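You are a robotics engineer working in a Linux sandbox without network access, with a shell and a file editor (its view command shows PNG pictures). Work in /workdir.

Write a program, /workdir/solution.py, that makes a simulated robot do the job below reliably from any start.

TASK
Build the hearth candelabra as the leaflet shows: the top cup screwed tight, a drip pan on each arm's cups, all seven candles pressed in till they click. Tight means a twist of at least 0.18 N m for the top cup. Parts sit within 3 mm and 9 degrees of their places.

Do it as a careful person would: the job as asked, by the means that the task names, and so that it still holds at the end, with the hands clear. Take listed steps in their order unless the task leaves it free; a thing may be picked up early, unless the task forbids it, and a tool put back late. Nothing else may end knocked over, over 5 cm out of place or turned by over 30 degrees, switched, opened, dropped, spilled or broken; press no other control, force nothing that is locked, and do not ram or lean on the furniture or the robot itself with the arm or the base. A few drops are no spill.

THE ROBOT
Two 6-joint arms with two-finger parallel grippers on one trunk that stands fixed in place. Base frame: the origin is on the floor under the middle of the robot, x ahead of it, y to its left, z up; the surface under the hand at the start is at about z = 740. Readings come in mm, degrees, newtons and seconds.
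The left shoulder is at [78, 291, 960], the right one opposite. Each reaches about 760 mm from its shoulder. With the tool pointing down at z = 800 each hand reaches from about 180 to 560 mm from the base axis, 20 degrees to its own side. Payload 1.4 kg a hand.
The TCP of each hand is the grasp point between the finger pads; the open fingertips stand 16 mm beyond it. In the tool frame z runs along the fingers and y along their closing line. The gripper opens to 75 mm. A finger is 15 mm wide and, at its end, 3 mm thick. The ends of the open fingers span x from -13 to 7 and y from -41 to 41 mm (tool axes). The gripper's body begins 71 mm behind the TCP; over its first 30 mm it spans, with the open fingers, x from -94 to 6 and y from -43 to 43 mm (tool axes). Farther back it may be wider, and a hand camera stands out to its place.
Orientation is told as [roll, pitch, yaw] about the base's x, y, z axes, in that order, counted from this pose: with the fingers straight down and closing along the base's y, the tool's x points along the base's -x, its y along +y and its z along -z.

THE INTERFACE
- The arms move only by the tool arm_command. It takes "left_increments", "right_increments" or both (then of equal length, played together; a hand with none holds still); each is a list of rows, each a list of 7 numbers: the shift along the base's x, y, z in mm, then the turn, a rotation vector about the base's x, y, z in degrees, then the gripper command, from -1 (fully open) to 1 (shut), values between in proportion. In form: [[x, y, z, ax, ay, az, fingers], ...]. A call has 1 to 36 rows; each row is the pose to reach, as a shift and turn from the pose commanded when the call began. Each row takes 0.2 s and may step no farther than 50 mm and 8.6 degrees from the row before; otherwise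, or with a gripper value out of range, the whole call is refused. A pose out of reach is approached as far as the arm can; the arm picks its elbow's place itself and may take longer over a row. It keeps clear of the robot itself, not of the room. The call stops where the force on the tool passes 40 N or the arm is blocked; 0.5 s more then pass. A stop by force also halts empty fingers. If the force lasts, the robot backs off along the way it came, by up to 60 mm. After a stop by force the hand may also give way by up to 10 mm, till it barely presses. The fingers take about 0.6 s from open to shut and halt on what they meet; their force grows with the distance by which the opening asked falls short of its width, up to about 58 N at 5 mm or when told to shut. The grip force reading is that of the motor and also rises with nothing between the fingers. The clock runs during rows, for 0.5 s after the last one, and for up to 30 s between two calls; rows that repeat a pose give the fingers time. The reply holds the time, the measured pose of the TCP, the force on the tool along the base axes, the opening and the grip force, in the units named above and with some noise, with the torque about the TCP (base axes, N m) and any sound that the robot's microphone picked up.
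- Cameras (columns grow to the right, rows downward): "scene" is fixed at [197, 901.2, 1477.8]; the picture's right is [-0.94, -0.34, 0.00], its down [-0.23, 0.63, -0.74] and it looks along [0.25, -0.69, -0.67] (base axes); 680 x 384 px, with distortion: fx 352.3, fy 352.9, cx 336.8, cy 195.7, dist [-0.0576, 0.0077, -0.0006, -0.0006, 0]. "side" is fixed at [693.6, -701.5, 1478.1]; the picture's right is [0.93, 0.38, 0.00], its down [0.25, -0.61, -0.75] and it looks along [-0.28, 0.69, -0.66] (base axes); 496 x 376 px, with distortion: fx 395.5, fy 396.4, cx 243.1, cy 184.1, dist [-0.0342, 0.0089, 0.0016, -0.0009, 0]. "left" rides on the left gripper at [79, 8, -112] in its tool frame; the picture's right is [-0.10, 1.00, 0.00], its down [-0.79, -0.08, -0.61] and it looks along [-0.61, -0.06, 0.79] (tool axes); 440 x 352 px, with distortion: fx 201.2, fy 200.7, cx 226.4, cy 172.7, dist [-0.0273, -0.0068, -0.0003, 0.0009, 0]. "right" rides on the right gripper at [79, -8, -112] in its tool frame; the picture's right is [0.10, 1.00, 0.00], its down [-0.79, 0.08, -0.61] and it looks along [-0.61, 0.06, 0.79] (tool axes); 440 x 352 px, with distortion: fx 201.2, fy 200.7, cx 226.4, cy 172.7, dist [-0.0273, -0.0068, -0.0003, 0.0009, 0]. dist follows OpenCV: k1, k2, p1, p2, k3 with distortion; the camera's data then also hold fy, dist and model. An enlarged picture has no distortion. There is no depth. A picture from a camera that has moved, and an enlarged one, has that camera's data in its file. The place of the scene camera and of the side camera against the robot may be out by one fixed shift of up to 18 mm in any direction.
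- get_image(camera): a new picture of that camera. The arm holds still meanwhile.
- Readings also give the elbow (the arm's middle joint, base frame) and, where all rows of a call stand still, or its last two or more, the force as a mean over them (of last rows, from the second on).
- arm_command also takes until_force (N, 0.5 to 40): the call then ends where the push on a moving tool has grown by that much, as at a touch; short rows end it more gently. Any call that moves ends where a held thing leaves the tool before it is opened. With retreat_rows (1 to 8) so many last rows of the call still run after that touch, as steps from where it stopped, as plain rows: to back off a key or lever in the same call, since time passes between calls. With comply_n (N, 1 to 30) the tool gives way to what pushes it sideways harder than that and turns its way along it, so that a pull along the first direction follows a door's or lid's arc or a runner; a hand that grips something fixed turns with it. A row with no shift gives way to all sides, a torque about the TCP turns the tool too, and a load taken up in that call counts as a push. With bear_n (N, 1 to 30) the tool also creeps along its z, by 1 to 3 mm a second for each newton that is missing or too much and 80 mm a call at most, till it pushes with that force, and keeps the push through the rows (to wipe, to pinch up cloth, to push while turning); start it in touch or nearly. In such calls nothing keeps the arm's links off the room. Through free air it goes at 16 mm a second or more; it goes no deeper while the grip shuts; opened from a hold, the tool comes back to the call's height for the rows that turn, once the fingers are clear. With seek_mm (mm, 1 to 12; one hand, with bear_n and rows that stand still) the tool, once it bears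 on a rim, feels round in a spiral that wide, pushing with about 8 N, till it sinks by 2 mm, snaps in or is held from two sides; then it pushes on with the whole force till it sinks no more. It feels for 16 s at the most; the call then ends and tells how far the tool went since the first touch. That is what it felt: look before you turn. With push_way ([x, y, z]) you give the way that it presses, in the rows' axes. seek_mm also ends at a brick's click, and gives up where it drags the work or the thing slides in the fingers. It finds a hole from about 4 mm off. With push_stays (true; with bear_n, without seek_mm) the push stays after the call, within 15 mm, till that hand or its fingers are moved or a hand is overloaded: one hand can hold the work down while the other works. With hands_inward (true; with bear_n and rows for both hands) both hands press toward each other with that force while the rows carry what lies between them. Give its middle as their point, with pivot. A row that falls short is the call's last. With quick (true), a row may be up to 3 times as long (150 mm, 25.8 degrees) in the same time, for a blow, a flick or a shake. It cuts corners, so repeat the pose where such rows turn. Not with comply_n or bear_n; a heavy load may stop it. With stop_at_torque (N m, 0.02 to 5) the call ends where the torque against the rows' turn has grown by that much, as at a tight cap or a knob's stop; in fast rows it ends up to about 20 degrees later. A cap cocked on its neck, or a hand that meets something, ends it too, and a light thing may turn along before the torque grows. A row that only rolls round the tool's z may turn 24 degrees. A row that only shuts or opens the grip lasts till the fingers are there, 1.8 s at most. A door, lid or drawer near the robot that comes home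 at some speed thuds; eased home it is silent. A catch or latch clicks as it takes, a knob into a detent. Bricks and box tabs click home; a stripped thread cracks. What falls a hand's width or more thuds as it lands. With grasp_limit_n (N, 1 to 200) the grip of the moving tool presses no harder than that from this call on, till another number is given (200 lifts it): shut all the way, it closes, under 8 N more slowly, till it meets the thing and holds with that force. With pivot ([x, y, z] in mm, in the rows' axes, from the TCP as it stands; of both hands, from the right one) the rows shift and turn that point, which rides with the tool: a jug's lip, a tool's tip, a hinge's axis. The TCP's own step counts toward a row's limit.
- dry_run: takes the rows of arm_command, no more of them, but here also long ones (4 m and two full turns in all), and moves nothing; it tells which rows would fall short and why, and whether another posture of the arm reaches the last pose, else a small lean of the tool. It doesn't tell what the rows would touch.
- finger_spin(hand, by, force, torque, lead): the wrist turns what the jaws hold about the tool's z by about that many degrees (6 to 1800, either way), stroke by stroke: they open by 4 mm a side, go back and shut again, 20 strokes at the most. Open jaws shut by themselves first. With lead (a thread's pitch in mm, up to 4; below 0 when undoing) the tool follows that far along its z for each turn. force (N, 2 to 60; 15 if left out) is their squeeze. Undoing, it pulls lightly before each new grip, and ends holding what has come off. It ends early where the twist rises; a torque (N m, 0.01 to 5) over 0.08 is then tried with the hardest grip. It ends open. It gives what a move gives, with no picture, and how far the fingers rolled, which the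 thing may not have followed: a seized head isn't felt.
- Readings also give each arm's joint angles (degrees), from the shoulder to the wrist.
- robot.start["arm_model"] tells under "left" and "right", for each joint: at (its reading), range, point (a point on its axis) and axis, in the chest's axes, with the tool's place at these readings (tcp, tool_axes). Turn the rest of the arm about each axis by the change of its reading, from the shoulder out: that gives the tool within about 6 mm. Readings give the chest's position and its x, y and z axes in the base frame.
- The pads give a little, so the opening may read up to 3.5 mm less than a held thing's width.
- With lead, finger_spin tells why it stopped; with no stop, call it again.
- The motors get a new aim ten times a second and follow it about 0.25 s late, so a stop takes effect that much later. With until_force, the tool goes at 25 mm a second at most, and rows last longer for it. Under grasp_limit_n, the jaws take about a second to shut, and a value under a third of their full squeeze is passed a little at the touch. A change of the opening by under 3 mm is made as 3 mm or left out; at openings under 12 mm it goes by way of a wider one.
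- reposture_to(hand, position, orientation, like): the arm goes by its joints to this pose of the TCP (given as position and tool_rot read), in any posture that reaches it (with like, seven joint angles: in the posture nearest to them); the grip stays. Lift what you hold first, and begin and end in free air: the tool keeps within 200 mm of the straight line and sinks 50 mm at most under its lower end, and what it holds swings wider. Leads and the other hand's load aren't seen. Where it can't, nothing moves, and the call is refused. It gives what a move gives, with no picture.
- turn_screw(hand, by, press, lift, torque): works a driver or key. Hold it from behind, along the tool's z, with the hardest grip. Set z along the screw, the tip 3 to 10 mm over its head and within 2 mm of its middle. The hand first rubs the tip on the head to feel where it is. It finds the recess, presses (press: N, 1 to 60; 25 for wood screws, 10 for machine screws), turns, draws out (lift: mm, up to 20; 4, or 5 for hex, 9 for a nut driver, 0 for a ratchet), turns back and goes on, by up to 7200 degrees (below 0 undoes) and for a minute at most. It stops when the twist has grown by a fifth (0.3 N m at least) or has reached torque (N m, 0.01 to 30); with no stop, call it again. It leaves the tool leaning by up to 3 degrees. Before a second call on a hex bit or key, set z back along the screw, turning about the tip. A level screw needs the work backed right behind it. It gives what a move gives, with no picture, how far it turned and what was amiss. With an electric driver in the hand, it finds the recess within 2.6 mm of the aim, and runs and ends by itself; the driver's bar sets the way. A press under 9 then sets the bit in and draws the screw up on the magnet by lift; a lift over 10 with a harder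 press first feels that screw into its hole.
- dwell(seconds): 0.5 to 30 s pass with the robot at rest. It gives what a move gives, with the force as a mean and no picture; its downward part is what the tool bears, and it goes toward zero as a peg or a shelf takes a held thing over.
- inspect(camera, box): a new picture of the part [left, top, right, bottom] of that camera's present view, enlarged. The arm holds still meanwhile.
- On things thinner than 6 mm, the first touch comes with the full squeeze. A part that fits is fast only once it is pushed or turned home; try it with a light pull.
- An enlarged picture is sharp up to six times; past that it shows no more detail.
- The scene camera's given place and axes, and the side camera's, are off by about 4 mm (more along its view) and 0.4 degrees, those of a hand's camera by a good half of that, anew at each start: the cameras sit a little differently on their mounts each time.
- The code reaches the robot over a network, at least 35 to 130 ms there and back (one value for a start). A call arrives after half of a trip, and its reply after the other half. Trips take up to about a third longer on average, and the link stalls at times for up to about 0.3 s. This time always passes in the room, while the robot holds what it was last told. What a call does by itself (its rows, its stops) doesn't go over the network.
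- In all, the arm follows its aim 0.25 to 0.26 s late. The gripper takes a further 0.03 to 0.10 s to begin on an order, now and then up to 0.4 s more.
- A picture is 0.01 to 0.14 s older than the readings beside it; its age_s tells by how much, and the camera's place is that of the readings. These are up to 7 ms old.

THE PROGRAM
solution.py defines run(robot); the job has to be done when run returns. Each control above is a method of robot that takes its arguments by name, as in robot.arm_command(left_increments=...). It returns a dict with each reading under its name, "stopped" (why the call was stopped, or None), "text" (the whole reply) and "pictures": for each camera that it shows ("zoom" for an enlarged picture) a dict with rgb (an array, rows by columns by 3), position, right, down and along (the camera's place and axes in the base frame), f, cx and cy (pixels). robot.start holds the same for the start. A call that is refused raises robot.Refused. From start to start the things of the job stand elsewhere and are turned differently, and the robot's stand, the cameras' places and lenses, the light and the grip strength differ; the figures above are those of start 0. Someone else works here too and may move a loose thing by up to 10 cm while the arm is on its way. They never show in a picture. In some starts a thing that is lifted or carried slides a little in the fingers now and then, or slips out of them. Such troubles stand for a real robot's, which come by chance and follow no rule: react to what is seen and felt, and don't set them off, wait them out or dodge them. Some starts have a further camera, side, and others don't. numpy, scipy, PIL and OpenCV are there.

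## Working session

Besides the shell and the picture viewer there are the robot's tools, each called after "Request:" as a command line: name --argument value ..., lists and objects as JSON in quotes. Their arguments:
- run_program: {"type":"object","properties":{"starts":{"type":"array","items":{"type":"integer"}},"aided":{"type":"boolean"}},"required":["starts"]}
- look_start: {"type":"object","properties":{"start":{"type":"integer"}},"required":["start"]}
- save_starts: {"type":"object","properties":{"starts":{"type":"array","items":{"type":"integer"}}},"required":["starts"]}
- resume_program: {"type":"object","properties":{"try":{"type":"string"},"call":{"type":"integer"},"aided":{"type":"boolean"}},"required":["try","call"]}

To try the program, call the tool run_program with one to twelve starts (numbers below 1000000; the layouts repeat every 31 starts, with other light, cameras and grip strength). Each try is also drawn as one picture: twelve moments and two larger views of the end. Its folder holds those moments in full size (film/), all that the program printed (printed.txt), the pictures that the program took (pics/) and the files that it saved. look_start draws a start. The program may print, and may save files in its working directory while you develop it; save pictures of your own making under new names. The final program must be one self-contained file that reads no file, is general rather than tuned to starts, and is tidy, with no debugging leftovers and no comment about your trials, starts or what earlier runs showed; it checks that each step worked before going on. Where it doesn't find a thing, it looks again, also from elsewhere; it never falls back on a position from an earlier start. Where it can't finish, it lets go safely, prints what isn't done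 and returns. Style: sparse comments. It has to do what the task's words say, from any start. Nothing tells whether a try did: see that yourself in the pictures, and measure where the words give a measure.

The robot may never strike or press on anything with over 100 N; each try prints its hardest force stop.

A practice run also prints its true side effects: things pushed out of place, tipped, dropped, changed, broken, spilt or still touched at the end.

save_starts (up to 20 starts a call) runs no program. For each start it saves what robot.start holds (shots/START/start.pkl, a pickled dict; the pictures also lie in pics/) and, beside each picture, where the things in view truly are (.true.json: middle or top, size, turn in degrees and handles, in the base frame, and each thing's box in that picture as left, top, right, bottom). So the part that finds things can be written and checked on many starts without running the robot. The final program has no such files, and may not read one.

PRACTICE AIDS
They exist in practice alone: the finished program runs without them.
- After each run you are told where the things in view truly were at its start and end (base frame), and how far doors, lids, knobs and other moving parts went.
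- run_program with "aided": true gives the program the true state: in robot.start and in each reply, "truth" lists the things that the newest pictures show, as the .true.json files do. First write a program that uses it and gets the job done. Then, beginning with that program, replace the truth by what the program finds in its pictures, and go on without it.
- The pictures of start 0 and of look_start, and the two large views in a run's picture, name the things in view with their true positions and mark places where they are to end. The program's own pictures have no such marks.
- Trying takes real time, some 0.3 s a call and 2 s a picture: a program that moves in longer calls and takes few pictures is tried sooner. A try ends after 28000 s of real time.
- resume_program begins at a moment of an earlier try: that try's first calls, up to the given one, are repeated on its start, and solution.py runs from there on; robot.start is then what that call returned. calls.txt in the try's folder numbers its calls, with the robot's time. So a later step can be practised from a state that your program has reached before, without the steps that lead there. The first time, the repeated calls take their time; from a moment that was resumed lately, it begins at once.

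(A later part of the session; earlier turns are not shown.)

Request:
run_program --starts '[62,65,67,69,72,73,75,78,79,88,89,90]' --aided true

```text
start 62: the program ran to its end; ended at 1708 s after 854 calls; force stops 0; side effects: none; picture: runs/027_start62/film.png
truly, at the start (base frame, mm): candelabra foot middle [483.0, 116.0, 827.0], turned 91.0 degrees; brass sleeve middle [242.0, 247.0, 754.0], turned 20.0 degrees; long iron arm middle [515.0, 433.0, 760.0], turned 0.0 degrees; brass sleeve middle [450.0, 263.0, 754.0], turned 71.0 degrees; medium iron arm middle [473.0, 339.0, 760.0], turned 1.0 degrees; brass sleeve middle [359.0, 53.0, 754.0], turned 158.0 degrees; short iron arm middle [344.0, 578.0, 760.0], turned 23.0 degrees; drip pan middle [281.0, 10.0, 745.0], turned 154.0 degrees; drip pan middle [430.0, -53.0, 745.0], turned 163.0 degrees; drip pan middle [343.0, -252.0, 745.0], turned 151.0 degrees; drip pan middle [391.0, 239.0, 745.0], turned 92.0 degrees; drip pan middle [356.0, -400.0, 745.0], turned 13.0 degrees; drip pan middle [542.0, -8.0, 745.0], turned -50.0 degrees; top cup middle [325.0, 203.0, 756.0], turned -78.0 degrees; dinner candle middle [490.0, -135.0, 794.0], turned -94.0 degrees; dinner candle middle [486.0, -187.0, 794.0], turned -94.0 degrees
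truly, at the end (base frame, mm): candelabra foot middle [319.0, 23.0, 827.0], turned 60.0 degrees; brass sleeve middle [319.0, 23.0, 790.0], turned 80.0 degrees; long iron arm middle [319.0, 23.0, 824.0], turned -119.0 degrees; brass sleeve middle [319.0, 24.0, 832.0], turned 82.0 degrees; medium iron arm middle [319.0, 23.0, 866.0], turned -59.0 degrees; brass sleeve middle [319.0, 23.0, 874.0], turned 159.0 degrees; short iron arm middle [319.0, 23.0, 908.0], turned 1.0 degrees; drip pan middle [244.0, 23.0, 909.0], turned 118.0 degrees; drip pan middle [372.0, -68.0, 867.0], turned 118.0 degrees; drip pan middle [253.0, -95.0, 825.0], turned 150.0 degrees; drip pan middle [384.0, 141.0, 825.0], turned 117.0 degrees; drip pan middle [266.0, 113.0, 867.0], turned -178.0 degrees; drip pan middle [394.0, 24.0, 909.0], turned -38.0 degrees; top cup middle [319.0, 23.0, 922.0], turned 94.0 degrees; dinner candle middle [254.0, -95.0, 870.0], turned -120.0 degrees; dinner candle middle [319.0, 23.0, 969.0], turned -73.0 degrees
The candelabra is built.
calls 854 real 1964 cpu 79

start 65: the program ran to its end; ended at 1704 s after 843 calls; force stops 0; side effects: none; picture: runs/027_start65/film.png
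truly, at the start (base frame, mm): candelabra foot middle [325.0, 230.0, 827.0], turned -138.0 degrees; brass sleeve middle [525.0, 233.0, 754.0], turned 107.0 degrees; long iron arm middle [467.0, 531.0, 760.0], turned 1.0 degrees; brass sleeve middle [339.0, 380.0, 754.0], turned -93.0 degrees; medium iron arm middle [424.0, 453.0, 760.0], turned -5.0 degrees; brass sleeve middle [513.0, 131.0, 754.0], turned -25.0 degrees; short iron arm middle [366.0, 701.0, 760.0], turned -167.0 degrees; drip pan middle [456.0, 70.0, 745.0], turned -96.0 degrees; drip pan middle [351.0, 31.0, 745.0], turned 54.0 degrees; drip pan middle [499.0, -247.0, 745.0], turned -114.0 degrees; drip pan middle [586.0, 68.0, 745.0], turned 28.0 degrees; drip pan middle [281.0, -125.0, 745.0], turned 52.0 degrees; drip pan middle [408.0, -160.0, 745.0], turned -178.0 degrees; top cup middle [539.0, 335.0, 756.0], turned -57.0 degrees; dinner candle middle [474.0, -10.0, 794.0], turned -90.0 degrees; dinner candle middle [474.0, -62.0, 794.0], turned -90.0 degrees
truly, at the end (base frame, mm): candelabra foot middle [325.0, 230.0, 827.0], turned -138.0 degrees; brass sleeve middle [325.0, 230.0, 832.0], turned -116.0 degrees; long iron arm middle [325.0, 230.0, 824.0], turned 42.0 degrees; brass sleeve middle [325.0, 230.0, 790.0], turned 153.0 degrees; medium iron arm middle [325.0, 230.0, 866.0], turned -79.0 degrees; brass sleeve middle [325.0, 230.0, 874.0], turned 17.0 degrees; short iron arm middle [325.0, 230.0, 908.0], turned 161.0 degrees; drip pan middle [304.0, 333.0, 867.0], turned -68.0 degrees; drip pan middle [224.0, 140.0, 825.0], turned 84.0 degrees; drip pan middle [346.0, 127.0, 867.0], turned -123.0 degrees; drip pan middle [254.0, 254.0, 909.0], turned 10.0 degrees; drip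 pan middle [426.0, 320.0, 825.0], turned 141.0 degrees; drip pan middle [397.0, 206.0, 909.0], turned 174.0 degrees; top cup middle [325.0, 230.0, 922.0], turned 17.0 degrees; dinner candle middle [425.0, 321.0, 870.0], turned -30.0 degrees; dinner candle middle [254.0, 254.0, 954.0], turned -80.0 degrees
The candelabra is built.
calls 843 real 1935 cpu 81

start 67: the program ran to its end; ended at 1708 s after 815 calls; force stops 0; side effects: none; picture: runs/027_start67/film.png
truly, at the start (base frame, mm): candelabra foot middle [496.0, 47.0, 827.0], turned -94.0 degrees; brass sleeve middle [307.0, 236.0, 754.0], turned 177.0 degrees; long iron arm middle [496.0, 308.0, 760.0], turned 18.0 degrees; brass sleeve middle [665.0, 49.0, 754.0], turned 74.0 degrees; medium iron arm middle [494.0, 199.0, 760.0], turned -3.0 degrees; brass sleeve middle [615.0, -87.0, 754.0], turned 147.0 degrees; short iron arm middle [507.0, 519.0, 760.0], turned 176.0 degrees; drip pan middle [417.0, -187.0, 745.0], turned -71.0 degrees; drip pan middle [355.0, -75.0, 745.0], turned 166.0 degrees; drip pan middle [388.0, -483.0, 745.0], turned -134.0 degrees; drip pan middle [669.0, -334.0, 745.0], turned -107.0 degrees; drip pan middle [442.0, -81.0, 745.0], turned -105.0 degrees; drip pan middle [443.0, -353.0, 745.0], turned -137.0 degrees; top cup middle [371.0, 116.0, 756.0], turned 88.0 degrees; dinner candle middle [536.0, -165.0, 794.0], turned -93.0 degrees; dinner candle middle [533.0, -217.0, 794.0], turned -93.0 degrees
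truly, at the end (base frame, mm): candelabra foot middle [324.0, -18.0, 827.0], turned -120.0 degrees; brass sleeve middle [324.0, -18.0, 790.0], turned -63.0 degrees; long iron arm middle [324.0, -18.0, 824.0], turned 60.0 degrees; brass sleeve middle [324.0, -18.0, 874.0], turned 53.0 degrees; medium iron arm middle [324.0, -18.0, 866.0], turned -60.0 degrees; brass sleeve middle [324.0, -17.0, 832.0], turned 172.0 degrees; short iron arm middle [324.0, -18.0, 908.0], turned -180.0 degrees; drip pan middle [270.0, 72.0, 867.0], turned -11.0 degrees; drip pan middle [391.0, 99.0, 825.0], turned -160.0 degrees; drip pan middle [257.0, -135.0, 825.0], turned -86.0 degrees; drip pan middle [399.0, -17.0, 909.0], turned -83.0 degrees; drip pan middle [377.0, -108.0, 867.0], turned -165.0 degrees; drip pan middle [250.0, -18.0, 909.0], turned -76.0 degrees; top cup middle [324.0, -18.0, 922.0], turned 74.0 degrees; dinner candle middle [377.0, -108.0, 912.0], turned -132.0 degrees; dinner candle middle [249.0, -18.0, 954.0], turned -36.0 degrees
The candelabra is built.
calls 815 real 1864 cpu 76

start 69: the program ran to its end; ended at 1862 s after 894 calls; force stops 0; side effects: none; picture: runs/027_start69/film.png
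truly, at the start (base frame, mm): candelabra foot middle [470.0, 123.0, 827.0], turned -115.0 degrees; brass sleeve middle [424.0, 251.0, 754.0], turned 10.0 degrees; long iron arm middle [533.0, 479.0, 760.0], turned 180.0 degrees; brass sleeve middle [502.0, 265.0, 754.0], turned 139.0 degrees; medium iron arm middle [444.0, 365.0, 760.0], turned -2.0 degrees; brass sleeve middle [596.0, 50.0, 754.0], turned -97.0 degrees; short iron arm middle [474.0, 618.0, 760.0], turned -121.0 degrees; drip pan middle [292.0, -299.0, 745.0], turned 145.0 degrees; drip pan middle [430.0, -259.0, 745.0], turned -117.0 degrees; drip pan middle [293.0, 4.0, 745.0], turned 5.0 degrees; drip pan middle [456.0, -44.0, 745.0], turned -155.0 degrees; drip pan middle [321.0, 109.0, 745.0], turned 99.0 degrees; drip pan middle [379.0, -167.0, 745.0], turned 51.0 degrees; top cup middle [335.0, 520.0, 756.0], turned 143.0 degrees; dinner candle middle [599.0, -66.0, 794.0], turned -112.0 degrees; dinner candle middle [580.0, -114.0, 794.0], turned -112.0 degrees
truly, at the end (base frame, mm): candelabra foot middle [326.0, 39.0, 827.0], turned -121.0 degrees; brass sleeve middle [326.0, 38.0, 790.0], turned 21.0 degrees; long iron arm middle [326.0, 39.0, 824.0], turned 59.0 degrees; brass sleeve middle [326.0, 39.0, 832.0], turned 78.0 degrees; medium iron arm middle [326.0, 39.0, 866.0], turned -62.0 degrees; brass sleeve middle [326.0, 38.0, 874.0], turned -124.0 degrees; short iron arm middle [326.0, 39.0, 908.0], turned 179.0 degrees; drip pan middle [256.0, -78.0, 825.0], turned 157.0 degrees; drip pan middle [251.0, 42.0, 909.0], turned -98.0 degrees; drip pan middle [376.0, -54.0, 867.0], turned -82.0 degrees; drip pan middle [401.0, 37.0, 909.0], turned -145.0 degrees; drip pan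 middle [395.0, 155.0, 825.0], turned 136.0 degrees; drip pan middle [276.0, 130.0, 867.0], turned 85.0 degrees; top cup middle [326.0, 39.0, 922.0], turned 125.0 degrees; dinner candle middle [599.0, -66.0, 794.0], turned -112.0 degrees; dinner candle middle [276.0, 131.0, 912.0], turned -72.0 degrees
Stopped: no candle can be brought to its place. Not done: candle on the short arm, candle in the top cup.
calls 894 real 2253 cpu 306

start 72: the program ran to its end; ended at 797 s after 396 calls; force stops 0; side effects: cd medium is still touched; picture: runs/027_start72/film.png
truly, at the start (base frame, mm): candelabra foot middle [482.0, 140.0, 827.0], turned 156.0 degrees; brass sleeve middle [289.0, -30.0, 754.0], turned -71.0 degrees; long iron arm middle [377.0, 373.0, 760.0], turned 4.0 degrees; brass sleeve middle [402.0, 532.0, 754.0], turned -83.0 degrees; medium iron arm middle [420.0, 289.0, 760.0], turned 2.0 degrees; brass sleeve middle [342.0, 95.0, 754.0], turned -6.0 degrees; short iron arm middle [535.0, 468.0, 760.0], turned 176.0 degrees; drip pan middle [298.0, -111.0, 745.0], turned -136.0 degrees; drip pan middle [301.0, -479.0, 745.0], turned 22.0 degrees; drip pan middle [288.0, -249.0, 745.0], turned 162.0 degrees; drip pan middle [378.0, -12.0, 745.0], turned -29.0 degrees; drip pan middle [376.0, -193.0, 745.0], turned -91.0 degrees; drip pan middle [610.0, -153.0, 745.0], turned -164.0 degrees; top cup middle [266.0, 175.0, 756.0], turned 137.0 degrees; dinner candle middle [476.0, -88.0, 794.0], turned -87.0 degrees; dinner candle middle [479.0, -140.0, 794.0], turned -87.0 degrees
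truly, at the end (base frame, mm): candelabra foot middle [321.0, 98.0, 827.0], turned 179.0 degrees; brass sleeve middle [320.0, 98.0, 832.0], turned -168.0 degrees; long iron arm middle [320.0, 98.0, 824.0], turned -121.0 degrees; brass sleeve middle [402.0, 532.0, 754.0], turned -83.0 degrees; medium iron arm middle [237.0, 505.0, 983.0], turned 34.0 degrees; brass sleeve middle [320.0, 98.0, 790.0], turned 55.0 degrees; short iron arm middle [535.0, 468.0, 760.0], turned 176.0 degrees; drip pan middle [298.0, -111.0, 745.0], turned -136.0 degrees; drip pan middle [301.0, -479.0, 745.0], turned 22.0 degrees; drip pan middle [288.0, -249.0, 745.0], turned 162.0 degrees; drip pan middle [402.0, -421.0, 745.0], turned -155.0 degrees; drip pan middle [376.0, -193.0, 745.0], turned -91.0 degrees; drip pan middle [610.0, -153.0, 745.0], turned -164.0 degrees; top cup middle [308.0, 533.0, 755.0], turned -45.0 degrees; dinner candle middle [476.0, -88.0, 794.0], turned -87.0 degrees; dinner candle middle [479.0, -140.0, 794.0], turned -87.0 degrees
Stopped: there is no place for the medium arm. Not done: medium arm, sleeve 3, short arm, top cup, drip pan on the long arm, drip pan on the long arm, drip pan on the medium arm, drip pan on the medium arm, drip pan on the short arm, drip pan on the short arm, candle on the long arm, candle on the long arm, candle on the medium arm, candle on the medium arm, candle on the short arm, candle on the short arm, candle in the top cup.
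calls 396 real 772 cpu 61

start 73: the program ran to its end; ended at 1876 s after 961 calls; force stops 0; side effects: none; picture: runs/027_start73/film.png
truly, at the start (base frame, mm): candelabra foot middle [500.0, 66.0, 827.0], turned -90.0 degrees; brass sleeve middle [666.0, 104.0, 754.0], turned 41.0 degrees; long iron arm middle [466.0, 380.0, 760.0], turned -3.0 degrees; brass sleeve middle [297.0, 110.0, 754.0], turned -142.0 degrees; medium iron arm middle [449.0, 314.0, 760.0], turned 0.0 degrees; brass sleeve middle [532.0, 175.0, 754.0], turned -158.0 degrees; short iron arm middle [546.0, 522.0, 760.0], turned -42.0 degrees; drip pan middle [367.0, 220.0, 745.0], turned 69.0 degrees; drip pan middle [360.0, 24.0, 745.0], turned -149.0 degrees; drip pan middle [315.0, -279.0, 745.0], turned -158.0 degrees; drip pan middle [459.0, -168.0, 745.0], turned -32.0 degrees; drip pan middle [614.0, -62.0, 745.0], turned 39.0 degrees; drip pan middle [360.0, -64.0, 745.0], turned -153.0 degrees; top cup middle [626.0, 264.0, 756.0], turned -63.0 degrees; dinner candle middle [546.0, -150.0, 794.0], turned -94.0 degrees; dinner candle middle [542.0, -202.0, 794.0], turned -94.0 degrees
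truly, at the end (base frame, mm): candelabra foot middle [326.0, 21.0, 827.0], turned -120.0 degrees; brass sleeve middle [326.0, 21.0, 874.0], turned 6.0 degrees; long iron arm middle [326.0, 22.0, 824.0], turned 59.0 degrees; brass sleeve middle [325.0, 21.0, 790.0], turned 100.0 degrees; medium iron arm middle [326.0, 22.0, 866.0], turned -61.0 degrees; brass sleeve middle [326.0, 21.0, 832.0], turned 169.0 degrees; short iron arm middle [326.0, 21.0, 908.0], turned 0.0 degrees; drip pan middle [250.0, 22.0, 909.0], turned -122.0 degrees; drip pan middle [395.0, 137.0, 825.0], turned -101.0 degrees; drip pan middle [276.0, 114.0, 867.0], turned -111.0 degrees; drip pan middle [377.0, -70.0, 867.0], turned -125.0 degrees; drip pan middle [401.0, 22.0, 909.0], turned 67.0 degrees; drip pan middle [256.0, -95.0, 825.0], turned -179.0 degrees; top cup middle [326.0, 21.0, 922.0], turned -42.0 degrees; dinner candle middle [251.0, 21.0, 954.0], turned -48.0 degrees; dinner candle middle [377.0, -70.0, 912.0], turned -60.0 degrees
The candelabra is built.
calls 961 real 2045 cpu 91

start 75: the program ran to its end; ended at 1093 s after 632 calls; force stops 0; side effects: none; picture: runs/027_start75/film.png
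truly, at the start (base frame, mm): candelabra foot middle [518.0, 97.0, 827.0], turned 68.0 degrees; brass sleeve middle [258.0, 215.0, 754.0], turned -4.0 degrees; long iron arm middle [432.0, 429.0, 760.0], turned 7.0 degrees; brass sleeve middle [410.0, -45.0, 754.0], turned 9.0 degrees; medium iron arm middle [347.0, 325.0, 760.0], turned 174.0 degrees; brass sleeve middle [252.0, 151.0, 754.0], turned 60.0 degrees; short iron arm middle [373.0, 612.0, 760.0], turned -98.0 degrees; drip pan middle [334.0, 156.0, 745.0], turned 164.0 degrees; drip pan middle [311.0, -148.0, 745.0], turned -73.0 degrees; drip pan middle [364.0, -297.0, 745.0], turned -164.0 degrees; drip pan middle [265.0, 64.0, 745.0], turned 5.0 degrees; drip pan middle [601.0, -221.0, 745.0], turned 49.0 degrees; drip pan middle [394.0, -138.0, 745.0], turned -104.0 degrees; top cup middle [532.0, -37.0, 756.0], turned -30.0 degrees; dinner candle middle [474.0, -110.0, 794.0], turned -90.0 degrees; dinner candle middle [474.0, -162.0, 794.0], turned -90.0 degrees
truly, at the end (base frame, mm): candelabra foot middle [333.0, 80.0, 827.0], turned 30.0 degrees; brass sleeve middle [334.0, 80.0, 832.0], turned 134.0 degrees; long iron arm middle [333.0, 80.0, 824.0], turned -91.0 degrees; brass sleeve middle [358.0, -19.0, 754.0], turned 7.0 degrees; medium iron arm middle [333.0, 80.0, 866.0], turned 149.0 degrees; brass sleeve middle [334.0, 80.0, 790.0], turned 65.0 degrees; short iron arm middle [373.0, 612.0, 760.0], turned -98.0 degrees; drip pan middle [263.0, 579.0, 745.0], turned -117.0 degrees; drip pan middle [311.0, -148.0, 745.0], turned -73.0 degrees; drip pan middle [364.0, -297.0, 745.0], turned -164.0 degrees; drip pan middle [418.0, -171.0, 751.0], turned -33.0 degrees; drip pan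 middle [601.0, -221.0, 745.0], turned 49.0 degrees; drip pan middle [394.0, -138.0, 745.0], turned -104.0 degrees; top cup middle [376.0, -422.0, 755.0], turned -111.0 degrees; dinner candle middle [474.0, -110.0, 794.0], turned -90.0 degrees; dinner candle middle [474.0, -162.0, 794.0], turned -90.0 degrees
Stopped: no sleeve can be brought to its place. Not done: sleeve 3, short arm, top cup, drip pan on the long arm, drip pan on the long arm, drip pan on the medium arm, drip pan on the medium arm, drip pan on the short arm, drip pan on the short arm, candle on the long arm, candle on the long arm, candle on the medium arm, candle on the medium arm, candle on the short arm, candle on the short arm, candle in the top cup.
calls 632 real 1142 cpu 240

start 78: the program ran to its end; ended at 1742 s after 868 calls; force stops 0; side effects: none; picture: runs/027_start78/film.png
truly, at the start (base frame, mm): candelabra foot middle [426.0, 191.0, 827.0], turned -100.0 degrees; brass sleeve middle [313.0, 126.0, 754.0], turned 10.0 degrees; long iron arm middle [470.0, 398.0, 760.0], turned -2.0 degrees; brass sleeve middle [413.0, 456.0, 754.0], turned 175.0 degrees; medium iron arm middle [482.0, 328.0, 760.0], turned -3.0 degrees; brass sleeve middle [488.0, 5.0, 754.0], turned -14.0 degrees; short iron arm middle [560.0, 563.0, 760.0], turned 13.0 degrees; drip pan middle [418.0, 47.0, 745.0], turned 44.0 degrees; drip pan middle [398.0, -42.0, 745.0], turned 178.0 degrees; drip pan middle [493.0, -400.0, 745.0], turned -165.0 degrees; drip pan middle [642.0, 25.0, 745.0], turned 121.0 degrees; drip pan middle [395.0, -372.0, 745.0], turned -115.0 degrees; drip pan middle [677.0, -65.0, 745.0], turned 49.0 degrees; top cup middle [592.0, 240.0, 756.0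], turned 152.0 degrees; dinner candle middle [535.0, -112.0, 794.0], turned -103.0 degrees; dinner candle middle [523.0, -163.0, 794.0], turned -103.0 degrees
truly, at the end (base frame, mm): candelabra foot middle [382.0, 99.0, 827.0], turned -60.0 degrees; brass sleeve middle [382.0, 99.0, 874.0], turned 21.0 degrees; long iron arm middle [382.0, 98.0, 824.0], turned 0.0 degrees; brass sleeve middle [382.0, 98.0, 790.0], turned 63.0 degrees; medium iron arm middle [382.0, 98.0, 866.0], turned -121.0 degrees; brass sleeve middle [382.0, 99.0, 832.0], turned -3.0 degrees; short iron arm middle [382.0, 99.0, 908.0], turned -60.0 degrees; drip pan middle [518.0, 98.0, 825.0], turned -33.0 degrees; drip pan middle [247.0, 99.0, 825.0], turned 129.0 degrees; drip pan middle [328.0, 8.0, 867.0], turned -34.0 degrees; drip pan middle [346.0, 164.0, 909.0], turned 92.0 degrees; drip pan middle [436.0, 190.0, 867.0], turned -68.0 degrees; drip pan middle [419.0, 33.0, 909.0], turned 113.0 degrees; top cup middle [382.0, 99.0, 922.0], turned -22.0 degrees; dinner candle middle [517.0, 98.0, 870.0], turned -109.0 degrees; dinner candle middle [329.0, 8.0, 912.0], turned -48.0 degrees
The candelabra is built.
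calls 868 real 1919 cpu 77

start 79: the program ran to its end; ended at 1780 s after 861 calls; force stops 0; side effects: none; picture: runs/027_start79/film.png
truly, at the start (base frame, mm): candelabra foot middle [538.0, 91.0, 827.0], turned -176.0 degrees; brass sleeve middle [336.0, 96.0, 754.0], turned 36.0 degrees; long iron arm middle [535.0, 391.0, 760.0], turned 4.0 degrees; brass sleeve middle [660.0, -21.0, 754.0], turned -156.0 degrees; medium iron arm middle [498.0, 304.0, 760.0], turned 0.0 degrees; brass sleeve middle [386.0, 139.0, 754.0], turned 62.0 degrees; short iron arm middle [426.0, 500.0, 760.0], turned 15.0 degrees; drip pan middle [680.0, -87.0, 745.0], turned -159.0 degrees; drip pan middle [370.0, -303.0, 745.0], turned 78.0 degrees; drip pan middle [632.0, -423.0, 745.0], turned -113.0 degrees; drip pan middle [536.0, -81.0, 745.0], turned 10.0 degrees; drip pan middle [465.0, -412.0, 745.0], turned -96.0 degrees; drip pan middle [363.0, -80.0, 745.0], turned -143.0 degrees; top cup middle [693.0, 169.0, 756.0], turned 57.0 degrees; dinner candle middle [469.0, -206.0, 794.0], turned -55.0 degrees; dinner candle middle [499.0, -248.0, 794.0], turned -55.0 degrees
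truly, at the end (base frame, mm): candelabra foot middle [384.0, 77.0, 827.0], turned 180.0 degrees; brass sleeve middle [384.0, 77.0, 832.0], turned 107.0 degrees; long iron arm middle [384.0, 77.0, 824.0], turned -60.0 degrees; brass sleeve middle [385.0, 77.0, 874.0], turned -132.0 degrees; medium iron arm middle [384.0, 77.0, 866.0], turned 0.0 degrees; brass sleeve middle [384.0, 77.0, 790.0], turned -42.0 degrees; short iron arm middle [384.0, 77.0, 908.0], turned -121.0 degrees; drip pan middle [347.0, 12.0, 909.0], turned -117.0 degrees; drip pan middle [280.0, 78.0, 867.0], turned -138.0 degrees; drip pan middle [490.0, 77.0, 867.0], turned -54.0 degrees; drip pan middle [423.0, 141.0, 909.0], turned -1.0 degrees; drip pan middle [452.0, -40.0, 825.0], turned -120.0 degrees; drip pan middle [317.0, 194.0, 825.0], turned -147.0 degrees; top cup middle [384.0, 77.0, 922.0], turned 75.0 degrees; dinner candle middle [451.0, -41.0, 870.0], turned -37.0 degrees; dinner candle middle [489.0, 76.0, 912.0], turned -10.0 degrees
The candelabra is built.
calls 861 real 1945 cpu 76

start 88: the program ran to its end; ended at 2134 s after 1050 calls; force stops 0; side effects: none; picture: runs/027_start88/film.png
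truly, at the start (base frame, mm): candelabra foot middle [638.0, 125.0, 827.0], turned -53.0 degrees; brass sleeve middle [409.0, 33.0, 754.0], turned 64.0 degrees; long iron arm middle [480.0, 433.0, 760.0], turned 0.0 degrees; brass sleeve middle [512.0, 291.0, 754.0], turned -164.0 degrees; medium iron arm middle [505.0, 346.0, 760.0], turned 1.0 degrees; brass sleeve middle [338.0, 216.0, 754.0], turned 89.0 degrees; short iron arm middle [486.0, 568.0, 760.0], turned -12.0 degrees; drip pan middle [622.0, -47.0, 745.0], turned 92.0 degrees; drip pan middle [480.0, -397.0, 745.0], turned -93.0 degrees; drip pan middle [407.0, -206.0, 745.0], turned -10.0 degrees; drip pan middle [456.0, 177.0, 745.0], turned -3.0 degrees; drip pan middle [355.0, 145.0, 745.0], turned -150.0 degrees; drip pan middle [576.0, -341.0, 745.0], turned -39.0 degrees; top cup middle [717.0, 327.0, 756.0], turned -156.0 degrees; dinner candle middle [485.0, -36.0, 794.0], turned -88.0 degrees; dinner candle middle [487.0, -88.0, 794.0], turned -88.0 degrees
truly, at the end (base frame, mm): candelabra foot middle [371.0, 160.0, 827.0], turned -31.0 degrees; brass sleeve middle [371.0, 160.0, 832.0], turned -102.0 degrees; long iron arm middle [371.0, 160.0, 824.0], turned -31.0 degrees; brass sleeve middle [371.0, 160.0, 874.0], turned 178.0 degrees; medium iron arm middle [371.0, 160.0, 866.0], turned 29.0 degrees; brass sleeve middle [371.0, 160.0, 790.0], turned 48.0 degrees; short iron arm middle [371.0, 160.0, 908.0], turned -91.0 degrees; drip pan middle [370.0, 85.0, 909.0], turned 85.0 degrees; drip pan middle [280.0, 110.0, 867.0], turned 94.0 degrees; drip pan middle [463.0, 211.0, 867.0], turned 37.0 degrees; drip pan middle [255.0, 230.0, 825.0], turned -65.0 degrees; drip pan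 middle [487.0, 91.0, 825.0], turned 75.0 degrees; drip pan middle [372.0, 236.0, 909.0], turned 20.0 degrees; top cup middle [371.0, 160.0, 922.0], turned 53.0 degrees; dinner candle middle [487.0, 91.0, 870.0], turned -66.0 degrees; dinner candle middle [463.0, 212.0, 912.0], turned -54.0 degrees
The candelabra is built.
calls 1050 real 2232 cpu 94

start 89: the program ran to its end; ended at 1731 s after 837 calls; force stops 0; side effects: none; picture: runs/027_start89/film.png
truly, at the start (base frame, mm): candelabra foot middle [497.0, 97.0, 827.0], turned 84.0 degrees; brass sleeve middle [338.0, 131.0, 754.0], turned 86.0 degrees; long iron arm middle [471.0, 381.0, 760.0], turned 8.0 degrees; brass sleeve middle [618.0, -94.0, 754.0], turned -43.0 degrees; medium iron arm middle [564.0, 233.0, 760.0], turned -7.0 degrees; brass sleeve middle [640.0, 29.0, 754.0], turned -100.0 degrees; short iron arm middle [383.0, 532.0, 760.0], turned 134.0 degrees; drip pan middle [343.0, 18.0, 745.0], turned -36.0 degrees; drip pan middle [408.0, -459.0, 745.0], turned 136.0 degrees; drip pan middle [564.0, -443.0, 745.0], turned 7.0 degrees; drip pan middle [460.0, -289.0, 745.0], turned -104.0 degrees; drip pan middle [345.0, -177.0, 745.0], turned 16.0 degrees; drip pan middle [492.0, -59.0, 745.0], turned 161.0 degrees; top cup middle [678.0, 134.0, 756.0], turned -91.0 degrees; dinner candle middle [541.0, -161.0, 794.0], turned -94.0 degrees; dinner candle middle [538.0, -213.0, 794.0], turned -94.0 degrees
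truly, at the end (base frame, mm): candelabra foot middle [331.0, 42.0, 827.0], turned 75.0 degrees; brass sleeve middle [331.0, 42.0, 790.0], turned 120.0 degrees; long iron arm middle [331.0, 42.0, 824.0], turned 75.0 degrees; brass sleeve middle [331.0, 41.0, 832.0], turned 7.0 degrees; medium iron arm middle [331.0, 42.0, 866.0], turned -45.0 degrees; brass sleeve middle [331.0, 42.0, 874.0], turned -121.0 degrees; short iron arm middle [331.0, 42.0, 908.0], turned -165.0 degrees; drip pan middle [406.0, -32.0, 867.0], turned -143.0 degrees; drip pan middle [257.0, 117.0, 867.0], turned -28.0 degrees; drip pan middle [259.0, 23.0, 909.0], turned -74.0 degrees; drip pan middle [404.0, 61.0, 909.0], turned -54.0 degrees; drip pan middle [294.0, -88.0, 825.0], turned 16.0 degrees; drip pan middle [368.0, 172.0, 825.0], turned 178.0 degrees; top cup middle [331.0, 42.0, 922.0], turned 5.0 degrees; dinner candle middle [259.0, 23.0, 954.0], turned -57.0 degrees; dinner candle middle [405.0, -32.0, 912.0], turned -69.0 degrees
The candelabra is built.
calls 837 real 1957 cpu 76

start 90: the program ran to its end; ended at 1796 s after 943 calls; force stops 0; side effects: none; picture: runs/027_start90/film.png
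truly, at the start (base frame, mm): candelabra foot middle [474.0, 250.0, 827.0], turned 101.0 degrees; brass sleeve middle [282.0, 337.0, 754.0], turned -7.0 degrees; long iron arm middle [589.0, 482.0, 760.0], turned 1.0 degrees; brass sleeve middle [270.0, 182.0, 754.0], turned 169.0 degrees; medium iron arm middle [466.0, 676.0, 760.0], turned -1.0 degrees; brass sleeve middle [351.0, 327.0, 754.0], turned 178.0 degrees; short iron arm middle [329.0, 559.0, 760.0], turned -7.0 degrees; drip pan middle [543.0, -201.0, 745.0], turned -24.0 degrees; drip pan middle [421.0, -153.0, 745.0], turned 9.0 degrees; drip pan middle [400.0, -356.0, 745.0], turned -10.0 degrees; drip pan middle [342.0, 188.0, 745.0], turned -109.0 degrees; drip pan middle [277.0, 94.0, 745.0], turned 153.0 degrees; drip pan middle [341.0, -19.0, 745.0], turned -52.0 degrees; top cup middle [424.0, 113.0, 756.0], turned 0.0 degrees; dinner candle middle [500.0, 62.0, 794.0], turned -94.0 degrees; dinner candle middle [496.0, 10.0, 794.0], turned -94.0 degrees
truly, at the end (base frame, mm): candelabra foot middle [321.0, 160.0, 827.0], turned 60.0 degrees; brass sleeve middle [321.0, 160.0, 832.0], turned 44.0 degrees; long iron arm middle [322.0, 160.0, 824.0], turned 59.0 degrees; brass sleeve middle [322.0, 160.0, 874.0], turned -103.0 degrees; medium iron arm middle [322.0, 160.0, 866.0], turned 60.0 degrees; brass sleeve middle [322.0, 159.0, 790.0], turned 57.0 degrees; short iron arm middle [322.0, 160.0, 908.0], turned -62.0 degrees; drip pan middle [346.0, -240.0, 745.0], turned -31.0 degrees; drip pan middle [421.0, -153.0, 745.0], turned 9.0 degrees; drip pan middle [383.0, -359.0, 745.0], turned -23.0 degrees; drip pan middle [373.0, 415.0, 745.0], turned -64.0 degrees; drip pan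 middle [325.0, -120.0, 745.0], turned 53.0 degrees; drip pan middle [312.0, 516.0, 745.0], turned 96.0 degrees; top cup middle [321.0, 160.0, 922.0], turned -93.0 degrees; dinner candle middle [500.0, 62.0, 794.0], turned -94.0 degrees; dinner candle middle [496.0, 10.0, 794.0], turned -94.0 degrees
Stopped: the drip pan on the long arm doesn't go on. Not done: drip pan on the long arm, drip pan on the long arm, drip pan on the medium arm, drip pan on the medium arm, drip pan on the short arm, drip pan on the short arm, candle on the long arm, candle on the long arm, candle on the medium arm, candle on the medium arm, candle on the short arm, candle on the short arm, candle in the top cup.
calls 943 real 1834 cpu 108
```

```bash
cd /workdir && wc -l src/*.py exp/dev_base.py && ls tmp runs | head -150
```

```text
  145 src/a_geom.py
  116 src/b_shapes.py
  218 src/c_vision.py
  117 src/d_parts.py
  102 src/e_belief.py
  199 src/f_hand.py
   93 src/g_space.py
  213 src/h_bench.py
  176 src/i_scan.py
   80 src/j_handle.py
  226 src/k_stage.py
  327 src/l_build.py
  106 exp/dev_base.py
 2118 total
runs:
003_start9
004_start0
005_start0
005_start31
006_start0
006_start31
007_start0
008_start0
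009_start0
010_start0
011_start0
011_start5
012_start0
013_start0
014_start0
015_start0
016_start0
017_start0
018_start0
019_start0
020_start0
021_start0
022_start0
023_start0
024_start0
025_start39
025_start40
025_start43
025_start48
026_start0
026_start1
026_start2
027_start62
027_start65
027_start67
027_start69
027_start72
027_start73
027_start75
027_start78
027_start79
027_start88
027_start89
027_start90

tmp:
D.pkl
a.png
b.png
c1.py
c2.py
c3.py
cal.py
calls.py
cam.pkl
col.py
d1.py
dev.py
dims.py
edges.pkl
edges.py
ev.py
fake.py
fits.py
kin0.py
lay.py
look.py
m0.png
m1.png
m2.png
m3.png
models.py
mont.py
reh.txt
rehearse.py
sheet.py
sol.py
sub.py
t1.py
t2.py
t3.py
t4.py
t5.py
t6.py
t7.py
t8.py
truth.py
w1.txt
why.py
```

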